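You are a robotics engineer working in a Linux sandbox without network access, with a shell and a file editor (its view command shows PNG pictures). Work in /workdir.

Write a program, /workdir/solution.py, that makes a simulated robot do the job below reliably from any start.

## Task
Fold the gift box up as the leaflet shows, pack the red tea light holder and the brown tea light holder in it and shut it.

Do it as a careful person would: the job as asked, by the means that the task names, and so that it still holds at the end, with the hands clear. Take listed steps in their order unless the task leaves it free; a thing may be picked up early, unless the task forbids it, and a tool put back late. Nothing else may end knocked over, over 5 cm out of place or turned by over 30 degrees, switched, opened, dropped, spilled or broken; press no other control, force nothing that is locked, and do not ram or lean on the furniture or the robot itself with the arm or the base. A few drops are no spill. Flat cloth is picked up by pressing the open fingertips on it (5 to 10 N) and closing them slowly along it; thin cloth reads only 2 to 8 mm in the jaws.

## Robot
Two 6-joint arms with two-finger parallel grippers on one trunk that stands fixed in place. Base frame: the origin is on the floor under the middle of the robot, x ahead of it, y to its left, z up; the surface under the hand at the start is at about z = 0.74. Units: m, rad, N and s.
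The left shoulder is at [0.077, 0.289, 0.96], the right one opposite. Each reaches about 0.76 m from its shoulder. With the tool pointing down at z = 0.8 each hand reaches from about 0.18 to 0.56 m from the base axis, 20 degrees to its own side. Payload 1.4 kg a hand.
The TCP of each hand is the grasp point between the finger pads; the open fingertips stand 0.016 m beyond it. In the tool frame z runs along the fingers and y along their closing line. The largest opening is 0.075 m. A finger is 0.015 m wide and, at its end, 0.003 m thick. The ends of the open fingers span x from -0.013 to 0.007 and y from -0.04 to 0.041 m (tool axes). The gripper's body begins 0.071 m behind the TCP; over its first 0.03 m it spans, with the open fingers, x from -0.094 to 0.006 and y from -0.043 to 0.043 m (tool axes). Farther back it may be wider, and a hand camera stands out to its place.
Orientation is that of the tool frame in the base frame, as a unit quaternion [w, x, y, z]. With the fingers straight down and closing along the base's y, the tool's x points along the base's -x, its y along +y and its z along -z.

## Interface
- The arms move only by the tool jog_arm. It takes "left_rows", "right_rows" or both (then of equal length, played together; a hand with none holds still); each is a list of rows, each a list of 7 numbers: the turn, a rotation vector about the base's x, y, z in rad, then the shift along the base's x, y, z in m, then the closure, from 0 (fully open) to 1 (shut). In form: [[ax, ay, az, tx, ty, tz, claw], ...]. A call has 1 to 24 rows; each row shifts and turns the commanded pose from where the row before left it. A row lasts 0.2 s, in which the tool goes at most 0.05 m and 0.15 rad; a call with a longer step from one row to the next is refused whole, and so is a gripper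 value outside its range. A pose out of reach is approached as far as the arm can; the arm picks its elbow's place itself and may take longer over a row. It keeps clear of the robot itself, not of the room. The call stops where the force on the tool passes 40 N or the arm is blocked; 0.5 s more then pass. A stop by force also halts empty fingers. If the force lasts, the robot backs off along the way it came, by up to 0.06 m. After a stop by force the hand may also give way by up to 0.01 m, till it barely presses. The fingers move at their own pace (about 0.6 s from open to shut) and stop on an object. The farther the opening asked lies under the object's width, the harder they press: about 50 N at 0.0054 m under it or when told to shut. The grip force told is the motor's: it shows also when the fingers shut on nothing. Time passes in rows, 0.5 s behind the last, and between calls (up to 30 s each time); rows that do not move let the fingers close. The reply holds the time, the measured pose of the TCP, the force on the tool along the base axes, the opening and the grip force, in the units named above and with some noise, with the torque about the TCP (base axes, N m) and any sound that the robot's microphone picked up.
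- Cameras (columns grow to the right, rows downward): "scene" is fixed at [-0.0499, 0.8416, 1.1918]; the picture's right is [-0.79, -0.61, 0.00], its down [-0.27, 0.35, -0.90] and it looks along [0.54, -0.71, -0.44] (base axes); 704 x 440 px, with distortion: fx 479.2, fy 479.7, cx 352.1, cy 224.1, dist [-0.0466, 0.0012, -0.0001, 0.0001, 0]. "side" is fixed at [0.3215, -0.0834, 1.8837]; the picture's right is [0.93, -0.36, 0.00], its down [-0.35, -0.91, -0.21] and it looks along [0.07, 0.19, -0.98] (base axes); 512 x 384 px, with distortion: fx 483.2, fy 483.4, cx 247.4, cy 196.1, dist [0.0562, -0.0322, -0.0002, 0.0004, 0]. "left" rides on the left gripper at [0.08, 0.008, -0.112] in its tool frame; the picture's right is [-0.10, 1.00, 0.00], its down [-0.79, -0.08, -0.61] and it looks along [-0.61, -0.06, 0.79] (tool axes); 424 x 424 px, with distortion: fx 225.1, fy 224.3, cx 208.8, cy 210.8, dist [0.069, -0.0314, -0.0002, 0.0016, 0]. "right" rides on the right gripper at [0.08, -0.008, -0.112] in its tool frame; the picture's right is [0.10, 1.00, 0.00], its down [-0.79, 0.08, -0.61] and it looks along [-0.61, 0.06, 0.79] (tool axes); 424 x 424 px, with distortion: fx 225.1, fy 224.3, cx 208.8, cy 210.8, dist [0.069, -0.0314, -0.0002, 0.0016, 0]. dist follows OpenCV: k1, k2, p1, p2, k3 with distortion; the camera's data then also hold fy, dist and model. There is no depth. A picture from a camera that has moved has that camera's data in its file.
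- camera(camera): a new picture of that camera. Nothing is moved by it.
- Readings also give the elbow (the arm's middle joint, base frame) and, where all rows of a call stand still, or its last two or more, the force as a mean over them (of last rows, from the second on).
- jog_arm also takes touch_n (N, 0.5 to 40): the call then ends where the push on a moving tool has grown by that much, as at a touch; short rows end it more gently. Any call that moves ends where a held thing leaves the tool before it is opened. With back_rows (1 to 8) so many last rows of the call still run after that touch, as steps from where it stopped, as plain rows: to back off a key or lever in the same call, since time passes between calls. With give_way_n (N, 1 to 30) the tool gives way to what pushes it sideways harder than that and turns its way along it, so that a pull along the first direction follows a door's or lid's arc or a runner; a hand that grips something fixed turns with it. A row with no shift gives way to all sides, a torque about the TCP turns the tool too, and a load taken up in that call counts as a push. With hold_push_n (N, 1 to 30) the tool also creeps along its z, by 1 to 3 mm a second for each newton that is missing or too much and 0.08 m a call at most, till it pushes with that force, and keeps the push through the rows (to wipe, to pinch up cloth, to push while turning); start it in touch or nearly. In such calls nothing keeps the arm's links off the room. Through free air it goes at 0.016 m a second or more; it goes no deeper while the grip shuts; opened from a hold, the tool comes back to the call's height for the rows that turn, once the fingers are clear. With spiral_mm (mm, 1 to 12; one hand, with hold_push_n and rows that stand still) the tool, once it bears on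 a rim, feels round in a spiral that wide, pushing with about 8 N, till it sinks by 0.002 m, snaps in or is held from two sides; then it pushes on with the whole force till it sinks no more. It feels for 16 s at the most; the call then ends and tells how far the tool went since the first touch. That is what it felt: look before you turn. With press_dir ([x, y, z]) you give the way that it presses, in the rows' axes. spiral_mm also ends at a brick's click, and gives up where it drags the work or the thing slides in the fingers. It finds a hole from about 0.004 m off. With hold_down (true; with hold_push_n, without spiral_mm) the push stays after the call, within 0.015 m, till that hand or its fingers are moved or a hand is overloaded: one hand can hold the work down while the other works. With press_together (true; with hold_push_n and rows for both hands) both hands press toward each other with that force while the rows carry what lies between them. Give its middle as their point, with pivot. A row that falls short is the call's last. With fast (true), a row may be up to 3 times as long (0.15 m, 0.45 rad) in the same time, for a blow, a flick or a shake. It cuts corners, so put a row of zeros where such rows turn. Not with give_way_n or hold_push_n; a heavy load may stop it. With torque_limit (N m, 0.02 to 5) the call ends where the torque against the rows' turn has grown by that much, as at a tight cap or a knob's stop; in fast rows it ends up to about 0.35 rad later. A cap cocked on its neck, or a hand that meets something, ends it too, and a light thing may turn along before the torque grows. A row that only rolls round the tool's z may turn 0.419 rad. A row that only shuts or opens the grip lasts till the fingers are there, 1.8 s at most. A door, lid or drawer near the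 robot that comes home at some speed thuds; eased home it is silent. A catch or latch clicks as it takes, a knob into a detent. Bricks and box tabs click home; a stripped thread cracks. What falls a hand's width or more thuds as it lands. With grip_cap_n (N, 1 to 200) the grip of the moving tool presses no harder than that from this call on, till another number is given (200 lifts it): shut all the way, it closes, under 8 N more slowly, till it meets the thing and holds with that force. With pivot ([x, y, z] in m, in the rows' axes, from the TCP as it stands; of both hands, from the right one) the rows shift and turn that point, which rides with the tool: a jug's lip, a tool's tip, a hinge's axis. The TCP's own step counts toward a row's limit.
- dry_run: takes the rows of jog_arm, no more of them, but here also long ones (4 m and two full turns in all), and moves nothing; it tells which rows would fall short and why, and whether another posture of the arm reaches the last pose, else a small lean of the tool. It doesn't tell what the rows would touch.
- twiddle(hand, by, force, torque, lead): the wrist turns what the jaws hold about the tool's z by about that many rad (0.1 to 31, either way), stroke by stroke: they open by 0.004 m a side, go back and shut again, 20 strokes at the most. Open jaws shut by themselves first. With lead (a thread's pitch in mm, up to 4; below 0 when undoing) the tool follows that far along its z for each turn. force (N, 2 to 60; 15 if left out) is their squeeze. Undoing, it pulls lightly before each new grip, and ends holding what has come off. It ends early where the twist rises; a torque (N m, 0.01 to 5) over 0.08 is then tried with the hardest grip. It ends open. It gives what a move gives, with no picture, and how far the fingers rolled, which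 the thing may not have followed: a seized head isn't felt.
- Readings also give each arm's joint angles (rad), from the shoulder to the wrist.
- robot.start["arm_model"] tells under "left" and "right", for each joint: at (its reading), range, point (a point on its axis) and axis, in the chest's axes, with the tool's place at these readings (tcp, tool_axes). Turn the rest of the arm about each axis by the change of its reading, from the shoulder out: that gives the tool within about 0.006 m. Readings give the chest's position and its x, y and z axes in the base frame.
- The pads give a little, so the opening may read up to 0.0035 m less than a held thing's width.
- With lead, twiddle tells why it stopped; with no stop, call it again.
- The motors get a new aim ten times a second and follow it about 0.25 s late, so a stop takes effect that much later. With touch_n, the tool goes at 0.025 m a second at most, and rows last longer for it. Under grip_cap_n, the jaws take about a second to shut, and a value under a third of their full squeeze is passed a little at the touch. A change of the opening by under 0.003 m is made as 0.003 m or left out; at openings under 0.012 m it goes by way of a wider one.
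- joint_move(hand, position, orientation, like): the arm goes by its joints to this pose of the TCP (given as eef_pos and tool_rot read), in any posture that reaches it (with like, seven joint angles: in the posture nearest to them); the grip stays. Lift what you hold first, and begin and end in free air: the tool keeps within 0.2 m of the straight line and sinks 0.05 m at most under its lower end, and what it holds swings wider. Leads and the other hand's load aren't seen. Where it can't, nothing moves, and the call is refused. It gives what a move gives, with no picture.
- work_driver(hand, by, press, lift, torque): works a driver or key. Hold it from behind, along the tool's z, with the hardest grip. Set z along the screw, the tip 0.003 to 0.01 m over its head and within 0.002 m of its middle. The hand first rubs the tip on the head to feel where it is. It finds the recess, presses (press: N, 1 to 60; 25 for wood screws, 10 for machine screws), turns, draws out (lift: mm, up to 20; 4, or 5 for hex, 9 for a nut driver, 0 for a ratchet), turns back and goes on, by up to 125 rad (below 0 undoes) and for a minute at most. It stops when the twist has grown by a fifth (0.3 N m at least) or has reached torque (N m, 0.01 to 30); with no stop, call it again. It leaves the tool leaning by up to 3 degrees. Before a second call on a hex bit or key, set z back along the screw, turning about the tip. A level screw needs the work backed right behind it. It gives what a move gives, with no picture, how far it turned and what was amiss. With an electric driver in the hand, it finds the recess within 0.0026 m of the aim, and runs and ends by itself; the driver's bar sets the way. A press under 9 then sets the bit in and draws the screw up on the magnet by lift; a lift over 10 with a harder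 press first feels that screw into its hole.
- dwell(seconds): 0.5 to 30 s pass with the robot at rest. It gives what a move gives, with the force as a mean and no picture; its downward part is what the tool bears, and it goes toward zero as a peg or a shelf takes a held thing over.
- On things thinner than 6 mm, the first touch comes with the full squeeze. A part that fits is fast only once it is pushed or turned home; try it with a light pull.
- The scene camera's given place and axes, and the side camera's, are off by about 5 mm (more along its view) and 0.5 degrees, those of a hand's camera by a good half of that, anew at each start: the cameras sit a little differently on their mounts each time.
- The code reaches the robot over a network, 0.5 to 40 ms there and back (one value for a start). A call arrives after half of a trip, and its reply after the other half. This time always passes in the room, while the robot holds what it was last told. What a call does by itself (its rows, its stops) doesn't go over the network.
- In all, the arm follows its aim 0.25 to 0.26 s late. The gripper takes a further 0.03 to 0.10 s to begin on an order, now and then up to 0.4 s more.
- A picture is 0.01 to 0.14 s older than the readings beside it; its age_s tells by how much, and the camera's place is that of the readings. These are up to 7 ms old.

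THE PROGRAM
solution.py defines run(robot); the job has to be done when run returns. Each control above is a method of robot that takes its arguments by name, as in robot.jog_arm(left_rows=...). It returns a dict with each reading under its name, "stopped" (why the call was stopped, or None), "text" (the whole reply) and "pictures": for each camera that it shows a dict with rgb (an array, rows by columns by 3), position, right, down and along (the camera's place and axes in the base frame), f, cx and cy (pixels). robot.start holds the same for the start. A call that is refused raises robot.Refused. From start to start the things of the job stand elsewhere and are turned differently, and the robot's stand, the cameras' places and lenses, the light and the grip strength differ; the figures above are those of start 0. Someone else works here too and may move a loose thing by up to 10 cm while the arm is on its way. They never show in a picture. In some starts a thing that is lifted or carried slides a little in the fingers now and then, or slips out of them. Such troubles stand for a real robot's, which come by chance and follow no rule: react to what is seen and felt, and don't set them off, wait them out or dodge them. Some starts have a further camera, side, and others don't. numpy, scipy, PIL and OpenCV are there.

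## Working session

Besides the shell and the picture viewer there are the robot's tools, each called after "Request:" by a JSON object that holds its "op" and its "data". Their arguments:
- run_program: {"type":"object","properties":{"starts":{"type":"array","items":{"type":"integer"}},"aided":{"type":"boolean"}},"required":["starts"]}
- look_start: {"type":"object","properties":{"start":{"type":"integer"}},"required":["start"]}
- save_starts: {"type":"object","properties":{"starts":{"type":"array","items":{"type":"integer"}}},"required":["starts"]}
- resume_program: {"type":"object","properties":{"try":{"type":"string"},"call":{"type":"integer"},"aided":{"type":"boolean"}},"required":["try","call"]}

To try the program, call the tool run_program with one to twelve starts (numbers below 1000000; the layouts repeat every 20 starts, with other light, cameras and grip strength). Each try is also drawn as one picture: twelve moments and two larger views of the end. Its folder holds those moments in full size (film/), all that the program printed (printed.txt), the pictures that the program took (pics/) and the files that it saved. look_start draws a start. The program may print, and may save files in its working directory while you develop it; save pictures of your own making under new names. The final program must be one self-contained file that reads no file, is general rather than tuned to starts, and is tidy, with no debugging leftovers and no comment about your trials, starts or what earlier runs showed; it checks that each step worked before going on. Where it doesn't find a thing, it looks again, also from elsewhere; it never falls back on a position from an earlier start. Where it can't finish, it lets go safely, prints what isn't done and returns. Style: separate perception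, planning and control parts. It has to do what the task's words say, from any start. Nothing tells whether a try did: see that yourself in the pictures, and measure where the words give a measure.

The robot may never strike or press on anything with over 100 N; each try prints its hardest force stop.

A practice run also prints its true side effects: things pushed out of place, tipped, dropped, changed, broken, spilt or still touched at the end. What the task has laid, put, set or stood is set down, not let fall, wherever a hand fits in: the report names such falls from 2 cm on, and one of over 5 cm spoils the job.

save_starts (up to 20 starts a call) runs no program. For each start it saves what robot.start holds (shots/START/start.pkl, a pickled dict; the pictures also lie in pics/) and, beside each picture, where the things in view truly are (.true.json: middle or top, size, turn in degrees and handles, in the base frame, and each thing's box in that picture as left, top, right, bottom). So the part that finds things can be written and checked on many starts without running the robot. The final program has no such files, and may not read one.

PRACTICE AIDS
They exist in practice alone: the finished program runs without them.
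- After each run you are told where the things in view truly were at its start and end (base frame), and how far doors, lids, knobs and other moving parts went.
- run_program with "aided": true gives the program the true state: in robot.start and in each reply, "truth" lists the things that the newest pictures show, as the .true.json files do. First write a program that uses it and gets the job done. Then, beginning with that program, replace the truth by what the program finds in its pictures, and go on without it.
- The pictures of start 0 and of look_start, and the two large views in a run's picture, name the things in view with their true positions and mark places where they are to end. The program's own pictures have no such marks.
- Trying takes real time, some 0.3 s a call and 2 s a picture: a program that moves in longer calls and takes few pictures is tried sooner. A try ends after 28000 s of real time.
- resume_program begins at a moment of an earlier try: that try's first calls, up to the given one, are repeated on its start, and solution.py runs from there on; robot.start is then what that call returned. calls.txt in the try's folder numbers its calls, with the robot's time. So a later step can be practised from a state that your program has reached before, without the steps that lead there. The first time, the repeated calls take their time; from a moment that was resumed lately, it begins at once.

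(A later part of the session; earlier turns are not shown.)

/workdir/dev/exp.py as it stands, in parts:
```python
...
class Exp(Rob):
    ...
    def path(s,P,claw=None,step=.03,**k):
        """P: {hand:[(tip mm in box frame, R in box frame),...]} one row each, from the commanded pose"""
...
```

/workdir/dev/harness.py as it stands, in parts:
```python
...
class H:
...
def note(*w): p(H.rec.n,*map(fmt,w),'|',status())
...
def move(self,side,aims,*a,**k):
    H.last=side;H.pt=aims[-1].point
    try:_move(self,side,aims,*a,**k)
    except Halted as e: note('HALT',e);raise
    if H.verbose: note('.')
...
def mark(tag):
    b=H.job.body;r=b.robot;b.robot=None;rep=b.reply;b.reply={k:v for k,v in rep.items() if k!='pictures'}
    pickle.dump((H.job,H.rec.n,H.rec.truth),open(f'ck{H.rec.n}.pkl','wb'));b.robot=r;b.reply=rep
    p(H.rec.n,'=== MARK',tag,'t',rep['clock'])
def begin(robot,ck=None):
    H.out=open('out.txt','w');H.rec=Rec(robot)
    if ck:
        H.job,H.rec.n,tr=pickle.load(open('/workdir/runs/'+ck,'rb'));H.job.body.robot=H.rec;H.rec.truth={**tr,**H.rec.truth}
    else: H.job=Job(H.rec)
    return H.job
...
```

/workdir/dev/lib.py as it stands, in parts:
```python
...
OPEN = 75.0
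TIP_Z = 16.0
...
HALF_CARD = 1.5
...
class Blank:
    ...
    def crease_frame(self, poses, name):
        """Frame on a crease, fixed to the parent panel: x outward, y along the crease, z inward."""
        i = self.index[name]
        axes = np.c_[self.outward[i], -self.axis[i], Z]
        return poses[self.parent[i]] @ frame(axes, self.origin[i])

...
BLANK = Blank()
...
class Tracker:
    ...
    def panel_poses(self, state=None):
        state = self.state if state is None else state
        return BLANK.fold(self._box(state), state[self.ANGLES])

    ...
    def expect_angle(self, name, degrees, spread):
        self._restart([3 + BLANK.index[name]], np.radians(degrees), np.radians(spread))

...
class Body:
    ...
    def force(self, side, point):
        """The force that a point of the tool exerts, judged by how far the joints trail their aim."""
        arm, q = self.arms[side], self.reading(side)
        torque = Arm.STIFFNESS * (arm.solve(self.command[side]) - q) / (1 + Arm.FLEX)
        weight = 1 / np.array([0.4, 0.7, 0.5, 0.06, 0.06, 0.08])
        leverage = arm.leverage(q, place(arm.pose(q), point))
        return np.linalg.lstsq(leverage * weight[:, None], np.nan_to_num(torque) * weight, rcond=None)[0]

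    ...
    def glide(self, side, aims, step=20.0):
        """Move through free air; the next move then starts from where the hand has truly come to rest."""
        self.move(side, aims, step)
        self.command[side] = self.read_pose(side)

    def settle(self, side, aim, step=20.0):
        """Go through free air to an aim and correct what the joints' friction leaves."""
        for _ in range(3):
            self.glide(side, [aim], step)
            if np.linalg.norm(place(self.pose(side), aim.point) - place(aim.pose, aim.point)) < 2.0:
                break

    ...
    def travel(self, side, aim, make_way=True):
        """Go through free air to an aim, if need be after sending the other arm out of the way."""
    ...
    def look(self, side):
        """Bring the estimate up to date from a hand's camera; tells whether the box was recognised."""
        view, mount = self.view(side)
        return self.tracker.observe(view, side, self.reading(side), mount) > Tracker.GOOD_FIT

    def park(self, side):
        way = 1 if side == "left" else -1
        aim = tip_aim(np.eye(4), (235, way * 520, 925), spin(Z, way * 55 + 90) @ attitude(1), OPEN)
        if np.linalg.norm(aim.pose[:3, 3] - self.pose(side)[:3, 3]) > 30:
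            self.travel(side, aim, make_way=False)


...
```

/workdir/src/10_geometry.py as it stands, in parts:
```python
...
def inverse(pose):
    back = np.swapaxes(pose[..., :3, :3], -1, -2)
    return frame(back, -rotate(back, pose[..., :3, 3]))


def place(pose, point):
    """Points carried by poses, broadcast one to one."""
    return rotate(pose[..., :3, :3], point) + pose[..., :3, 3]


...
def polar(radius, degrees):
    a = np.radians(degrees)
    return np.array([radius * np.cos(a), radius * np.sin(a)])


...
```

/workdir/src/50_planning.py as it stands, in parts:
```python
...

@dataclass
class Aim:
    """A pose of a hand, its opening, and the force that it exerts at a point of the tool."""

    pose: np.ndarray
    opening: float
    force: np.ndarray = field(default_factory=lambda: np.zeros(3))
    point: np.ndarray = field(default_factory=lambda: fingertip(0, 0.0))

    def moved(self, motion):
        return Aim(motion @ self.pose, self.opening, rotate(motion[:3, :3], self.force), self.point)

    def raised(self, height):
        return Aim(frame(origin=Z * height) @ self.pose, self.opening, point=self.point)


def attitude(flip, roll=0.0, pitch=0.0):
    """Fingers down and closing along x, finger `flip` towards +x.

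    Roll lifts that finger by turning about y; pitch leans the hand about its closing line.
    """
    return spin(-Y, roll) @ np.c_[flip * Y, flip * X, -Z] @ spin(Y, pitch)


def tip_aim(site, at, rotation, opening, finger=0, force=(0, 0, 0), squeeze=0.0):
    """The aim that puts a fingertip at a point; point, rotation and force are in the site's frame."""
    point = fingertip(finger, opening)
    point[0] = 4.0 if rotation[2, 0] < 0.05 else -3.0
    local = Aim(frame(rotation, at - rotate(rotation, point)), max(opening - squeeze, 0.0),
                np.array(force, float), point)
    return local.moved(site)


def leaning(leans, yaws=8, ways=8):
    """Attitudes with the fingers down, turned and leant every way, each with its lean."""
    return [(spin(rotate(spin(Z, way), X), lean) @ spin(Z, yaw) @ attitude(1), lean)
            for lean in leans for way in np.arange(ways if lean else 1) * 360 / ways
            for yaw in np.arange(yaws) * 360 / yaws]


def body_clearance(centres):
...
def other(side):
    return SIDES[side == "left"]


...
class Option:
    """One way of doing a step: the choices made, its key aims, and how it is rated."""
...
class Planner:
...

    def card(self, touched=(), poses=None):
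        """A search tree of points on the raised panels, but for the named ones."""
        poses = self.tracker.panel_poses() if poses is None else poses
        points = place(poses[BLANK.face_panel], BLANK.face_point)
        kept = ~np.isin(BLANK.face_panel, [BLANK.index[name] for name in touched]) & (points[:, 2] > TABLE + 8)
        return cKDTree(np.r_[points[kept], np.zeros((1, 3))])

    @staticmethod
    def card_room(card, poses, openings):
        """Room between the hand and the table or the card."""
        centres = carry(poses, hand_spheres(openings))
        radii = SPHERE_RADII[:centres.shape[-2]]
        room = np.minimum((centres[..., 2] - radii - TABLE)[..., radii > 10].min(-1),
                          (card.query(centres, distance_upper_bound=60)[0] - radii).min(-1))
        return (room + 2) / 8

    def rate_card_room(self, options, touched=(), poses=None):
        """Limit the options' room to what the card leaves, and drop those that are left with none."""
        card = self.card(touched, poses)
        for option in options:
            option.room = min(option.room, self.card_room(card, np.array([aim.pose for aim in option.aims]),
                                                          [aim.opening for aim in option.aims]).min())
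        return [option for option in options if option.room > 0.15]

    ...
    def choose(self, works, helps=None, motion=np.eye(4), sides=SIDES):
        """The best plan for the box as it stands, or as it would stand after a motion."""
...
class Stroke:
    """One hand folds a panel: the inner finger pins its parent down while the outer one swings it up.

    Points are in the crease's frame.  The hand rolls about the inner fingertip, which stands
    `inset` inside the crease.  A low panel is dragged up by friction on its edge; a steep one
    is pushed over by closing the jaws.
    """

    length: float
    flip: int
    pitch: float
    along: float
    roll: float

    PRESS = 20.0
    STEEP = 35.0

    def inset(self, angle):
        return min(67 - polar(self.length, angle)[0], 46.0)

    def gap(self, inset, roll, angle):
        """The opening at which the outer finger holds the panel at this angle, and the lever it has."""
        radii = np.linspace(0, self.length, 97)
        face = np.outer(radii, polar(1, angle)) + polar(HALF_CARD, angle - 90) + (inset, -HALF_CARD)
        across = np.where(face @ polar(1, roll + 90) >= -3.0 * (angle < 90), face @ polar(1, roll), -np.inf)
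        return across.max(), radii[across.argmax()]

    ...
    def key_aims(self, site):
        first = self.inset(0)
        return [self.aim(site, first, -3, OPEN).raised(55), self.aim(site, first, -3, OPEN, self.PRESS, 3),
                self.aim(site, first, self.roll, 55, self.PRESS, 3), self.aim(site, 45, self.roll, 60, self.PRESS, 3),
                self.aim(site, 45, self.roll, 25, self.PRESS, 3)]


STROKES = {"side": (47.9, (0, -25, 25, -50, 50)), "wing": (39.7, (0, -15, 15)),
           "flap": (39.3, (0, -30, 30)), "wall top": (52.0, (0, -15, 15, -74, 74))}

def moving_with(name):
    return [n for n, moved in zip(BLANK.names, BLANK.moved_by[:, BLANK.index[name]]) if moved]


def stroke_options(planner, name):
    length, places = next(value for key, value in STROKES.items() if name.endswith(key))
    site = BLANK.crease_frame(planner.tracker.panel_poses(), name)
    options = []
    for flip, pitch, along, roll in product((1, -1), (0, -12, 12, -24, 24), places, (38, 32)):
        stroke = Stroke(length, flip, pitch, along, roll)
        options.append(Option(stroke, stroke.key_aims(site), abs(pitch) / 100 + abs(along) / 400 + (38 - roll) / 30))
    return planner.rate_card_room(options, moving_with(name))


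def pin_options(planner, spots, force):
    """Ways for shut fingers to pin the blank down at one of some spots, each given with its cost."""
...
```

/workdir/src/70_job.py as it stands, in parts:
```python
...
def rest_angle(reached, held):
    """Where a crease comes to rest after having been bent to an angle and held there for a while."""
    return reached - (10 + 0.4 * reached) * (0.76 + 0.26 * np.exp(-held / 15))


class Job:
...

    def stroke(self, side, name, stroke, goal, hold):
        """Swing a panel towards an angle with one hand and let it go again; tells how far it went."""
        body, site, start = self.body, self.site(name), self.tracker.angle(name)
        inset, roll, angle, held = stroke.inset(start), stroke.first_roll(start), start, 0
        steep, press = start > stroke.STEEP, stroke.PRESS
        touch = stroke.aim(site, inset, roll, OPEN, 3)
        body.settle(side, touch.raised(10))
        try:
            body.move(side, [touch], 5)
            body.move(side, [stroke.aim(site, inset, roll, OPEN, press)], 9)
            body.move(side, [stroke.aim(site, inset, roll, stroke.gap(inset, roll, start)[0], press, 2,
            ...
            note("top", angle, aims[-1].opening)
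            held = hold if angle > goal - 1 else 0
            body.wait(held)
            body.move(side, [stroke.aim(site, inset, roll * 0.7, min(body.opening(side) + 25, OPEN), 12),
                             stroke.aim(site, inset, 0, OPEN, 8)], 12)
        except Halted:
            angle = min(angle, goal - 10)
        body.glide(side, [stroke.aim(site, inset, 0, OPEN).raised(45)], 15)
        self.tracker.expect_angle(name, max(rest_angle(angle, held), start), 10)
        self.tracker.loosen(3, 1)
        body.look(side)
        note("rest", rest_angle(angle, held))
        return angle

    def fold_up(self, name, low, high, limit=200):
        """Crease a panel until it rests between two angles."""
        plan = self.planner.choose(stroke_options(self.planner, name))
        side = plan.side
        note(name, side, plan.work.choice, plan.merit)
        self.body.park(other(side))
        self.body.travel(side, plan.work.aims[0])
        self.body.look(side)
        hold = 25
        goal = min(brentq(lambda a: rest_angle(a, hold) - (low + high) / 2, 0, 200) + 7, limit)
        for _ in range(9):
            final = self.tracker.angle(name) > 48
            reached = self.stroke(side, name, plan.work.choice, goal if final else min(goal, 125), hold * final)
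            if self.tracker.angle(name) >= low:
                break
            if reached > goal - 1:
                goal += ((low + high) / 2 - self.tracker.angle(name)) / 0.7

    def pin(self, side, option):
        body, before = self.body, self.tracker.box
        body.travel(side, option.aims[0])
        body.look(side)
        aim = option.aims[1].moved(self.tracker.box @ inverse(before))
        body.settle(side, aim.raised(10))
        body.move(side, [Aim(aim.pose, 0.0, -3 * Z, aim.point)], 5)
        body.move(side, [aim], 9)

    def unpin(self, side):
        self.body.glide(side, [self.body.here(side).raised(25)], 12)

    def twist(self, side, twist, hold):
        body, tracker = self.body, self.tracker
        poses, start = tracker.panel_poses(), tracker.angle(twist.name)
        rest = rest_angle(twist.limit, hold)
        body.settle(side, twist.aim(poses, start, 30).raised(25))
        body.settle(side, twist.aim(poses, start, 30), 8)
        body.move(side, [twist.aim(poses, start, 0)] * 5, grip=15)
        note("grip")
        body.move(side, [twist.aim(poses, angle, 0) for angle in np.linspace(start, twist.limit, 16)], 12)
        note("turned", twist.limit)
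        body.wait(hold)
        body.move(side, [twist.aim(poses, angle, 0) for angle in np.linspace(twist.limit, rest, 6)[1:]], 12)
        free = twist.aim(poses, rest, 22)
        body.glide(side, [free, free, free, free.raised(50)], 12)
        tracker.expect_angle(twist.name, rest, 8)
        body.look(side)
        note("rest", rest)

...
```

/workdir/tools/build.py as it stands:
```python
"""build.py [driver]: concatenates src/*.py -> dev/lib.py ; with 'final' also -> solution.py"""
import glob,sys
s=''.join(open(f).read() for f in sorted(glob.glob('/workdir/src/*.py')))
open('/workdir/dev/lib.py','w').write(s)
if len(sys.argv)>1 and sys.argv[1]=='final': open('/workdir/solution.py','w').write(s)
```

```bash
cd /workdir; tools/r | grep -v "look"
```

```text
/workdir/runs/037_start15
127 near front ear right 0.3 Twist(name='near front ear', flip=1, pitch=12, limit=75) [  4.  180.    1.5] | l [75.8  1.9 43.7] F[0 0 0] w75 | L82 RF-8 RB-8 R85
141 grip | r [ -89.8 -118.2   30.6] F[0 0 0] w3 | L80 RF-8? RB-8 R85?
142 turned 75 | r [-49.9 -89.   35.8] F[-2  0  1] w2 | L80 LF75 RF-8? RB-8 R85?
145 rest 34.2 | r [ -69.9 -112.8   81.6] F[0 0 0] w22 | L80 LF35 RF-8? RB-8 R85?
146 near front ear right 0.8 Twist(name='near front ear', flip=-1, pitch=0, limit=140.71884152352033) [-46.  180.    1.5] | l [  0.7 178.2  25.8] F[0 0 0] w0 | L80 LF35 RF-8? RB-8 R85?
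161 grip | r [ -76.3 -100.4   33.8] F[ 0 -1  1] w2 | L80 LF34 RF-8? RB-8 R85?
162 turned 140.7 | r [-75.1 -58.2  36.8] F[ 0  0 -1] w2 | L80 LF139 RF-8? RB-8 R85?
166 rest 84.0 | r [-67.1 -81.9  81.3] F[0 0 0] w22 | L80 LF83 RF-8? RB-8 R85?
167 === MARK near front ear t 374.7
167 far front ear right 0.8 Twist(name='far front ear', flip=1, pitch=0, limit=140.71884152352033) [-50.  184.    1.5] | l [-51.1 178.2  26.1] F[0 0 0] w0 | L80 LF83 RF-8? RB-8 R85?
182 grip | r [  95.  -118.2   33.9] F[0 0 1] w2 | L80? LF83 RF-8 RB-8? R85
184 turned 140.7 | r [ 63.7 -45.6  37.1] F[ 0  0 -1] w2 | L80? LF83 RF140 RB-8 R84
188 rest 84.0 | r [ 49.7 -83.1  82.5] F[0 0 0] w22 | L80? LF83 RF83 RB-8? R84
189 === MARK far front ear t 428.0
189 near back ear left -0.0 Twist(name='near back ear', flip=1, pitch=12, limit=75) [ -46.  -165.     1.5] | l [-55.3 183.2  25.9] F[0 0 0] w0 | L80? LF83 RF83 RB-8? R84
202 grip | l [-92.1 119.3  30.5] F[-1  0  1] w4 | L78 LF83 RF83 RB-8 R84?
203 turned 75 | l [-50.8  88.4  38.9] F[-2  0  1] w3 | L78 LB75 LF83 RF83 RB-8 R84
206 rest 34.2 | l [-69.7 116.8  84.2] F[0 0 0] w22 | L78 LB35 LF83 RF83 RB-8 R84
207 near back ear left 0.9 Twist(name='near back ear', flip=-1, pitch=0, limit=140.71884152352033) [ -46.  -165.     1.5] | r [ -48.6 -167.3   25. ] F[0 0 0] w0 | L78 LB35 LF83 RF83 RB-8 R84
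220 grip | l [-78.2 101.2  33.2] F[0 0 1] w7 | L78 LB35 LF83 RF83 RB-8 R84
221 turned 140.7 | l [-75.8  57.   37.9] F[ 0  0 -1] w2 | L77 LB139 LF83 RF83 RB-8 R84
225 rest 84.0 | l [-68.4  83.4  84.3] F[0 0 0] w22 | L77 LB83 LF83 RF83 RB-8 R84
226 === MARK near back ear t 506.9
226 far back ear left 0.9 Twist(name='far back ear', flip=1, pitch=0, limit=140.71884152352033) [ -46.  -165.     1.5] | r [ -55.  -165.    23.2] F[0 0 0] w0 | L77 LB83 LF83 RF83 RB-8 R84
239 grip | l [ 95.3 118.8  30.3] F[0 0 1] w10 | L77 LB83 LF83 RF83 RB-8 R84
241 turned 140.7 | l [62.5 40.6 34.5] F[0 0 0] w2 | L77 LB83 LF83 F-2 RF83 RB140 R81
245 rest 84.0 | l [51.3 81.1 85.6] F[0 0 0] w22 | L77 LB83 LF83 RF83 RB83 R82
246 === MARK far back ear t 555.6
wall 148 clock 555.6 n 247
```

```bash
cd /workdir
python3 - <<'E'
s=open('src/50_planning.py').read()
s=s.replace('''    length: float
    flip: int
    pitch: float
    along: float
    roll: float

    PRESS''','''    length: float
    lead: float     # of the length, a strip next to the crease that turns half as far
    flip: int
    pitch: float
    along: float
    roll: float

    PRESS''')
s=s.replace('''        radii = np.linspace(0, self.length, 97)
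        face = np.outer(radii, polar(1, angle)) + polar(HALF_CARD, angle - 90) + (inset, -HALF_CARD)
''','''        radii = np.linspace(0, self.length - self.lead, 97)
        face = np.outer(radii, polar(1, angle)) + polar(self.lead, angle / 2) + polar(HALF_CARD, angle - 90)
        face += (inset, -HALF_CARD)
''')
a=s.index('STROKES = ');b=s.index('def moving_with')
s=s[:a]+'''# For each kind of panel: its length, its leading strip, and the best places along it for each flip.
STROKES = {"side": (47.9, 0, (0, -25, 25, -50, 50)), "wing": (39.7, 0, (0, -15, 15)),
           "flap": (39.3, 0, (0, -30, 30)), "wall top": (52.0, 6.6, (20, 10)), "front wall": (53.5, 0, (20, 10))}


'''+s[b:]
s=s.replace("length, places = next(","length, lead, places = next(")
s=s.replace('''        stroke = Stroke(length, flip, pitch, along, roll)
        options.append(Option(stroke, stroke.key_aims(site), abs(pitch) / 100 + abs(along) / 400 + (38 - roll) / 30))
    return planner.rate_card_room(options, moving_with(name))''','''        stroke = Stroke(length, lead, flip, pitch, along * flip, roll)
        cost = abs(pitch) / 100 + abs(along - places[0]) / 400 + (38 - roll) / 30
        options.append(Option(stroke, stroke.key_aims(site), cost))
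    return planner.rate_card_room(options, moving_with(name) + ["near front ear", "far front ear"])''')
s+='''

@dataclass
class RollOver:
    """The outer finger stands the front wall up, the inner one folds the inner wall down, and both squeeze.

    Points are in the frame of the front wall's crease.
    """

    flip: int
    pitch: float
    along: float
    roll: float

    def aim(self, site, tip, roll, opening, force=(0, 0)):
        """The aim that has the outer fingertip at a point."""
        return tip_aim(site, (tip[0], self.along, tip[1]), attitude(self.flip, roll, self.pitch), opening,
                       self.flip, (force[0], 0, force[1]))

    def raising(self, site, angle, push=0.0, back_off=0.0):
        up = polar(1, self.roll + 90)
        if angle < self.roll + 90:
            tip = polar(53.5, angle + 3) - 14 * up
        else:
            tip = polar(39.5, angle) + polar(HALF_CARD, angle - 90)
        return self.aim(site, np.maximum(tip + (back_off, 0), (0, 2)), self.roll, OPEN, polar(push, angle + 90))

    def folding(self, site):
        steps = ((40, self.roll, 48, -8, 0), (39, -27, 45, -5, -5), (33, -13, 41, -3, -8), (28, -3, 37, -2, -8),
                 (24, 0, 30, -2, -6), (20, 0, 20, -1, -4), (18, 0, 10, 0, -2))
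        return [self.aim(site, (HALF_CARD, height), roll, opening, force) for height, roll, opening, *force in steps]


def roll_over_options(planner):
    site = BLANK.crease_frame(planner.tracker.panel_poses(), "front wall")
    start, options = planner.tracker.angle("front wall"), []
    for flip, pitch, along, roll in product((1, -1), (0, -12, 12, -24, 24), (20, 0, 40), (-42, -36)):
        fold = RollOver(flip, pitch, along * flip, roll)
        first = fold.raising(site, start, back_off=10)
        aims = [first.raised(70), first, fold.raising(site, 90, 8), *fold.folding(site)[2::2]]
        options.append(Option(fold, aims, abs(pitch) / 100 + abs(along - 20) / 400 + (roll + 42) / 40))
    return planner.rate_card_room(options, moving_with("front wall") + ["near front ear", "far front ear"])
'''
open('src/50_planning.py','w').write(s)
s=open('src/70_job.py').read()
s=s.replace('''    def stroke(self''','''    @staticmethod
    def creases(name):
        return ("wall top", "inner wall") if name == "wall top" else (name,)

    def bend(self, name):
        return sum(self.tracker.angle(crease) for crease in self.creases(name))

    def stroke(self''')
s=s.replace("body, site, start = self.body, self.site(name), self.tracker.angle(name)","body, site, start = self.body, self.site(name), self.bend(name)")
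s=s.replace('''        self.tracker.expect_angle(name, max(rest_angle(angle, held), start), 10)
''','''        count = len(self.creases(name))
        for crease in self.creases(name):
            self.tracker.expect_angle(crease, max(rest_angle(angle / count, held), start / count), 10 / count)
''')
a=s.index('    def fold_up');b=s.index('    def pin(')
s=s[:a]+'''    def fold_up(self, name, low, goal, hold=25):
        """Crease a panel, by bending it towards a goal, until it rests at `low` degrees or more."""
        plan = self.planner.choose(stroke_options(self.planner, name))
        side = plan.side
        note(name, side, plan.work.choice, plan.merit)
        self.body.park(other(side))
        self.body.travel(side, plan.work.aims[0])
        self.body.look(side)
        for _ in range(9):
            final = self.bend(name) > 48
            reached = self.stroke(side, name, plan.work.choice, goal if final else min(goal, 125), hold * final)
            if self.bend(name) >= low:
                break
            if reached > goal - 1:
                goal += (low + 3 - self.bend(name)) / 0.7

'''+s[b:]
s=s.replace("[twist.aim(poses, start, 0)] * 5","[twist.aim(poses, start, 0)] * 7")
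s+='''
    def roll_over(self):
        body, tracker = self.body, self.tracker
        spots = [(x, y, y / 400) for x in (-35, 0, 35) for y in (20, 40, 58)]
        plan = self.planner.choose(roll_over_options(self.planner), pin_options(self.planner, spots, 20))
        side, fold = plan.side, plan.work.choice
        note(side, plan.merit, fold, place(inverse(tracker.box) @ plan.help.aims[1].pose, Z * TIP_Z))
        self.pin(other(side), plan.help)
        body.travel(side, plan.work.aims[0], make_way=False)
        body.look(side)
        site, start = self.site("front wall"), tracker.angle("front wall")
        first = fold.raising(site, start, back_off=10)
        body.settle(side, first.raised(40))
        body.settle(side, first, 8)
        note("start")
        body.move(side, [fold.raising(site, angle, 8 * min((angle - start) / 35, 1))
                         for angle in np.linspace(start, 90, 8)])
        note("raised")
        for aim in fold.folding(site):
            body.move(side, [aim], grip=40)
            note("fold")
        body.move(side, [Aim(aim.pose, 0.0)] * 6)
        note("squeezed", body.reply["text"][-300:])
        free = fold.aim(site, (11, 20), 0, 30)
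        body.glide(side, [free, free, free.raised(60)], 12)
        self.unpin(other(side))
        note("done")
'''
open('src/70_job.py','w').write(s)
E
python3 tools/build.py; cat > solution.py <<'E'
import sys; sys.path.insert(0,'/workdir/dev')
from harness import *
@guarded
def run(robot):
    j=begin(robot,'037_start15/ck246.pkl');b=j.body;H.cheat=True;H.watch='F T I LF RF L R'.split()
    j.fold_up('wall top',75,160);mark('top')
    j.fold_up('front wall',28,88);mark('front')
    j.roll_over();mark('rolled')
E
```

```text
(no output)
```

Request:
{"op": "resume_program", "data": {"try": "037_start15", "call": 246, "aided": true}}

```text
start 15: the program ran to its end; ended at 783 s after 131 calls; force stops 0; side effects: none; picture: runs/038_start15/film.png
truly, at the start (base frame, m): gift box middle [0.368, 0.016, 0.741], turned 3.0 degrees; tea light holder middle [0.296, -0.259, 0.749], turned -158.0 degrees; gift box inside top [0.368, 0.017, 0.743], turned 3.0 degrees; tea light holder middle [0.489, -0.215, 0.749], turned 74.0 degrees; gift box left side middle [0.257, 0.009, 0.741], turned to 0.0 degrees (shut 90.0, open 0.0); gift box inner wall middle [0.377, -0.144, 0.741], turned to 0.0 degrees (shut 90.0, open 0.0); maple band middle [0.325, -0.393, 0.746], turned -90.0 degrees; gift box left back ear middle [0.252, 0.114, 0.741], turned to 0.0 degrees (shut 90.0, open 0.0); mill head middle [0.435, -0.393, 0.759], turned -90.0 degrees; gift box wall top middle [0.376, -0.117, 0.741], turned to -0.0 degrees (shut 90.0, open 0.0); gift box left front ear middle [0.264, -0.098, 0.741], turned to -0.0 degrees (shut 90.0, open 0.0); gift box back wall middle [0.362, 0.121, 0.741], turned to -0.0 degrees (shut 90.0, open 0.0); gift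 box front wall middle [0.374, -0.09, 0.741], turned to -0.0 degrees (shut 90.0, open 0.0); gift box left lid wing middle [0.256, 0.219, 0.741], turned to 0.0 degrees (shut 90.0, open 0.0); mill collar middle [0.355, -0.488, 0.748], turned -90.0 degrees; gift box right front ear middle [0.484, -0.085, 0.741], turned to -0.0 degrees (shut 90.0, open 0.0)
truly, at the end (base frame, m): gift box middle [0.334, 0.015, 0.741], turned 6.0 degrees; tea light holder middle [0.296, -0.259, 0.749], turned -158.0 degrees; gift box inside top [0.334, 0.017, 0.743], turned 6.0 degrees; tea light holder middle [0.489, -0.215, 0.749], turned 74.0 degrees; gift box inner wall middle [0.344, -0.07, 0.793], turned to 31.1 degrees (shut 90.0, open 0.0); gift box back wall middle [0.323, 0.12, 0.742], turned to 0.0 degrees (shut 90.0, open 0.0); gift box wall top middle [0.347, -0.094, 0.782], turned to 75.6 degrees (shut 90.0, open 0.0); gift box left back ear middle [0.263, 0.089, 0.769], turned to 82.6 degrees (shut 90.0, open 0.0); gift box right back ear middle [0.387, 0.103, 0.768], turned to 83.0 degrees (shut 90.0, open 0.0); gift box front wall middle [0.345, -0.081, 0.76], turned to 51.1 degrees (shut 90.0, open 0.0); gift box left front ear middle [0.283, -0.073, 0.769], turned to 83.0 degrees (shut 90.0, open 0.0); gift box right front ear middle [0.403, -0.059, 0.768], turned to 83.6 degrees (shut 90.0, open 0.0); gift box left side middle [0.245, 0.005, 0.765], turned to 82.7 degrees (shut 90.0, open 0.0); gift box right side middle [0.422, 0.025, 0.766], turned to 85.4 degrees (shut 90.0, open 0.0); gift box lid middle [0.312, 0.22, 0.742], turned to -0.0 degrees (shut 90.0, open 0.0); gift box left lid wing middle [0.211, 0.212, 0.742], turned to 0.1 degrees (shut 90.0,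 open 0.0)
truly, parts that move: gift box left side turns from 90 (shut) to 0 (open) degrees: 0 at the start, 0 to 92.2 on the way, 82.7 at the end; gift box inner wall turns from 90 (shut) to 0 (open) degrees: 0 at the start, 0 to 60.9 on the way, 31.1 at the end; gift box left back ear turns from 90 (shut) to 0 (open) degrees: 0 at the start, -1.1 to 139.3 on the way, 82.6 at the end; gift box wall top turns from 90 (shut) to 0 (open) degrees: -0 at the start, -0.2 to 133.7 on the way, 75.6 at the end; gift box left front ear turns from 90 (shut) to 0 (open) degrees: -0 at the start, -0.7 to 139.3 on the way, 83 at the end; gift box back wall turns from 90 (shut) to 0 (open) degrees: -0 at the start, -0.7 to 0.6 on the way, 0 at the end; gift box front wall turns from 90 (shut) to 0 (open) degrees: -0 at the start, -2.3 to 92.7 on the way, 51.1 at the end; gift box left lid wing turns from 90 (shut) to 0 (open) degrees: 0 at the start, 0 to 0.2 on the way, 0.1 at the end
```

```bash
cd /workdir; tools/r | grep -v "look"
```

```text
/workdir/runs/038_start15
246 wall top right Stroke(length=52.0, lead=6.6, flip=-1, pitch=-12, along=-20, roll=38) 0.9 | l [47.9 81.2 85.8] F[0 0 0] w22 | L77 LF83 RF83 R82
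255 grip 9.5 63.7 | r [ -22.4 -118.9    2.8] F[  0   4 -22] w64 | L77 LF83 RF83 R82
256 top 42.0 52.7 | r [ -23.6 -126.4    4.1] F[  0   4 -20] w54 | L78 I16 T24 LF84 RF83 R82
259 rest 14.6 | r [ -20.6 -121.6   40. ] F[0 0 0] w75 | L76 T5 LF82 RF83 R82
265 grip 8.7 65.2 | r [ -21.3 -120.4    3. ] F[  0   3 -23] w65 | L76 T5 LF82 RF83 R82
266 top 45.8 51.5 | r [ -23.9 -128.2    4.4] F[  0   3 -19] w53 | L76 I19 T27 LF80 RF83 R82
269 rest 16.9 | r [ -19.1 -120.1   43.9] F[0 0 0] w74 | L76 I3 T8 LF79 RF83 R82
274 grip 13.7 63.3 | r [ -24.  -114.2    2.3] F[  0   2 -20] w63 | L76 I3 T8 LF79 RF83 R82
275 top 57.5 53.7 | r [ -23.5 -119.2    4.6] F[  1   3 -18] w54 | L80 I19 T36 LF82 RF83 R82
278 rest 23.9 | r [ -21.8 -120.4   41.5] F[0 0 0] w75 | L78 I4 T12 LF80 RF83 R82
283 grip 15.8 64.0 | r [ -23.  -112.4    2.8] F[  0   2 -22] w64 | L78 I5 T12 LF80 RF83 R82
284 top 65.6 53.0 | r [ -22.2 -117.     4.4] F[  0   3 -19] w53 | L81 I20 T43 LF83 RF83 R82
287 rest 28.7 | r [ -22.2 -118.7   43.1] F[0 0 0] w75 | L79 I5 T16 LF81 RF83 R82
292 grip 16.4 64.3 | r [ -23.  -111.8    2.8] F[  0   2 -22] w64 | L79 I6 T16 LF81 RF83 R82
293 top 71.8 51.2 | r [ -25.  -118.3    5. ] F[  0   3 -21] w52 | L90 I22 T48 LF112 RF83 R82
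296 rest 32.3 | r [ -20.5 -114.7   40.8] F[0 0 0] w75 | L83 I6 T20 LF83 RF83 R82
301 grip 18.8 64.3 | r [ -23.2 -109.3    2. ] F[  0   2 -21] w64 | L83 I7 T20 LF83 RF83 R82
302 top 78.8 49.8 | r [ -24.1 -113.9    3.6] F[  0   3 -19] w50 | L92 I22 T57 LF110 RF83 R82
305 rest 36.4 | r [ -21.2 -112.2   42.2] F[0 0 0] w75 | L83 I8 T25 LF83 RF83 R82
310 grip 21.4 62.6 | r [ -22.7 -105.7    2.7] F[  0   2 -21] w63 | L83 I10 T29 LF83 RF83 R82
311 top 89.8 45.7 | r [ -24.9 -107.2    3.5] F[  1   2 -21] w44 | L92 I21 T74 LF114 RF83 R82
314 rest 43.0 | r [ -21.4 -108.8   42.1] F[0 0 0] w75 | L83 I8 T36 LF83 RF83 R82
319 grip 27.8 68.3 | r [ -24.  -101.6    1.8] F[  0   2 -21] w68 | L83 I8 T36 LF83 RF83 R82
320 top 125.0 29.9 | r [ -26.4 -101.9    5.2] F[  1   2 -20] w29 | L92 I18 T100 LF117 RF83 R82
323 rest 63.8 | r [ -21.7 -102.3   41.8] F[0 0 0] w75 | L83 I8 T49 LF83 RF83 R82
328 grip 37.0 70.1 | r [-22.  -92.9   2.2] F[ -1   2 -20] w70 | L82 I8 T49 LF82 RF83 R82
329 top 160.0 21.6 | r [-23.3 -94.8   5.5] F[  0   3 -21] w20 | L83 I12 T134 LF94 RF86 R82
333 rest 100.1 | r [-17.5 -94.   44.2] F[0 0 0] w75 | L80 I9 T75 LF80 RF83 R82
333 === MARK top t 709.4
333 front wall right Stroke(length=53.5, lead=0, flip=-1, pitch=-12, along=-20, roll=38) 0.9 | r [-17.5 -94.   44.2] F[0 0 0] w75 | L80 I9 T75 LF80 RF83 R82
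341 grip 9.5 63.5 | r [-21.9 -70.5   4. ] F[  0   3 -22] w64 | L80 I8 T75 LF80 RF83 R82
342 top 39.8 54.4 | r [-24.1 -72.    5.1] F[  0   2 -21] w55 | L80 I9 T90 LF80 F40 RF83 R82
345 rest 13.4 | r [-22.5 -71.4  45. ] F[0 0 0] w75 | L80 I9 T75 LF80 F17 RF83 R82
350 grip 12.9 61.2 | r [-22.1 -65.8   4.3] F[  0   2 -22] w61 | L80 I9 T75 LF80 F17 RF83 R82
351 top 63.0 52.4 | r [-24.3 -69.    6.3] F[  0   3 -21] w52 | L79 I8 T80 LF85 F65 RF84 R82
354 rest 27.1 | r [-22.  -68.   42.6] F[0 0 0] w74 | L79 I8 T76 LF83 F30 RF83 R82
354 === MARK front t 740.7
354 right 0.5 RollOver(flip=-1, pitch=12, along=-20, roll=-42) [-0.  54.8  4. ] | r [-22.  -68.   42.6] F[0 0 0] w74 | L79 I8 T76 LF83 F30 RF83 R82
366 start | r [ -20.3 -126.6   20.5] F[0 0 0] w74 | L79 I8 T76 LF83 F30 RF83 R82
367 raised | r [-21.6 -80.7  38.5] F[0 6 0] w75 | L80 I8 T61 LF108 F92 RF108 R82
368 fold | r [-21.  -79.3  39.1] F[0 6 2] w49 | L81 I8 T61 LF108 F93 RF112 R82
369 fold | r [-20.5 -79.9  36.9] F[ 0  3 -3] w46 | L83 I12 T64 LF109 F92 RF109 R83
370 fold | r [-20.3 -82.2  43.8] F[ -1   3 -12] w42 | L84 I19 T66 LF110 F92 RF110 R84
371 fold | r [-19.8 -81.3  41. ] F[ -1   1 -12] w37 | L92 I18 T84 LF108 F91 RF108 R92
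372 fold | r [-19.5 -78.8  41.6] F[ -1   1 -12] w34 | L92 I28 T79 LF107 F91 RF107 R92
373 fold | r [-18.8 -82.5  35.9] F[ -1   1 -11] w21 | L90 I44 T98 LF90 F89 RF90 R90
374 fold | r [-17.6 -81.5  33.8] F[-1  0 -8] w14 | L90 I61 T97 LF90 F89 RF90 R90
375 squeezed ight_grasp_force: 35.8
right_joint angles: [0.59, 0.838, 0.0, 1.47, 1.042, 1.452, 0.501]
right_elbow: [0.24, -0.1791, 1.136]
right joints allow a turn about the tool's z of: [1.571, -2.618]
chest position: [-0.0004, -0.0, 0.9601]
chest axes: [[1.0, 0.0, 0.0004], [0.0, 1.0, 0.0], [-0.0004, 0.0, 1.0]] | r [-24.8 -75.3  34.9] F[-1  0 -6] w14 | L90 I61 T97 LF90 F89 RF90 R90
377 done | l [-5.4 64.  23.6] F[0 0 0] w0 | L83 I31 T76 LF83 F51 RF84 R85
377 === MARK rolled t 782.8
wall 103 clock 782.8 n 377
```

```bash
cd /workdir; ls; wc -l src/*.py dev/*.py tools/*
```

```text
dev
pics
runs
shots
solution.py
src
start0
tools
view
   207 src/10_geometry.py
   124 src/20_box.py
   345 src/30_tracker.py
    10 src/40_scene.py
   353 src/50_planning.py
   144 src/60_control.py
   151 src/70_job.py
    33 dev/armerr.py
    27 dev/armfit.py
    69 dev/ba.py
   105 dev/base.py
    13 dev/coll.py
    29 dev/collfit.py
    80 dev/exp.py
    47 dev/fit0.py
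    17 dev/fr.py
    74 dev/harness.py
  1334 dev/lib.py
     9 dev/ortho.py
    21 dev/stiff.py
    17 dev/t1.py
    25 dev/tips.py
    17 dev/viz.py
     5 tools/build.py
    15 tools/mont.py
     2 tools/o
     2 tools/r
  3275 total
```

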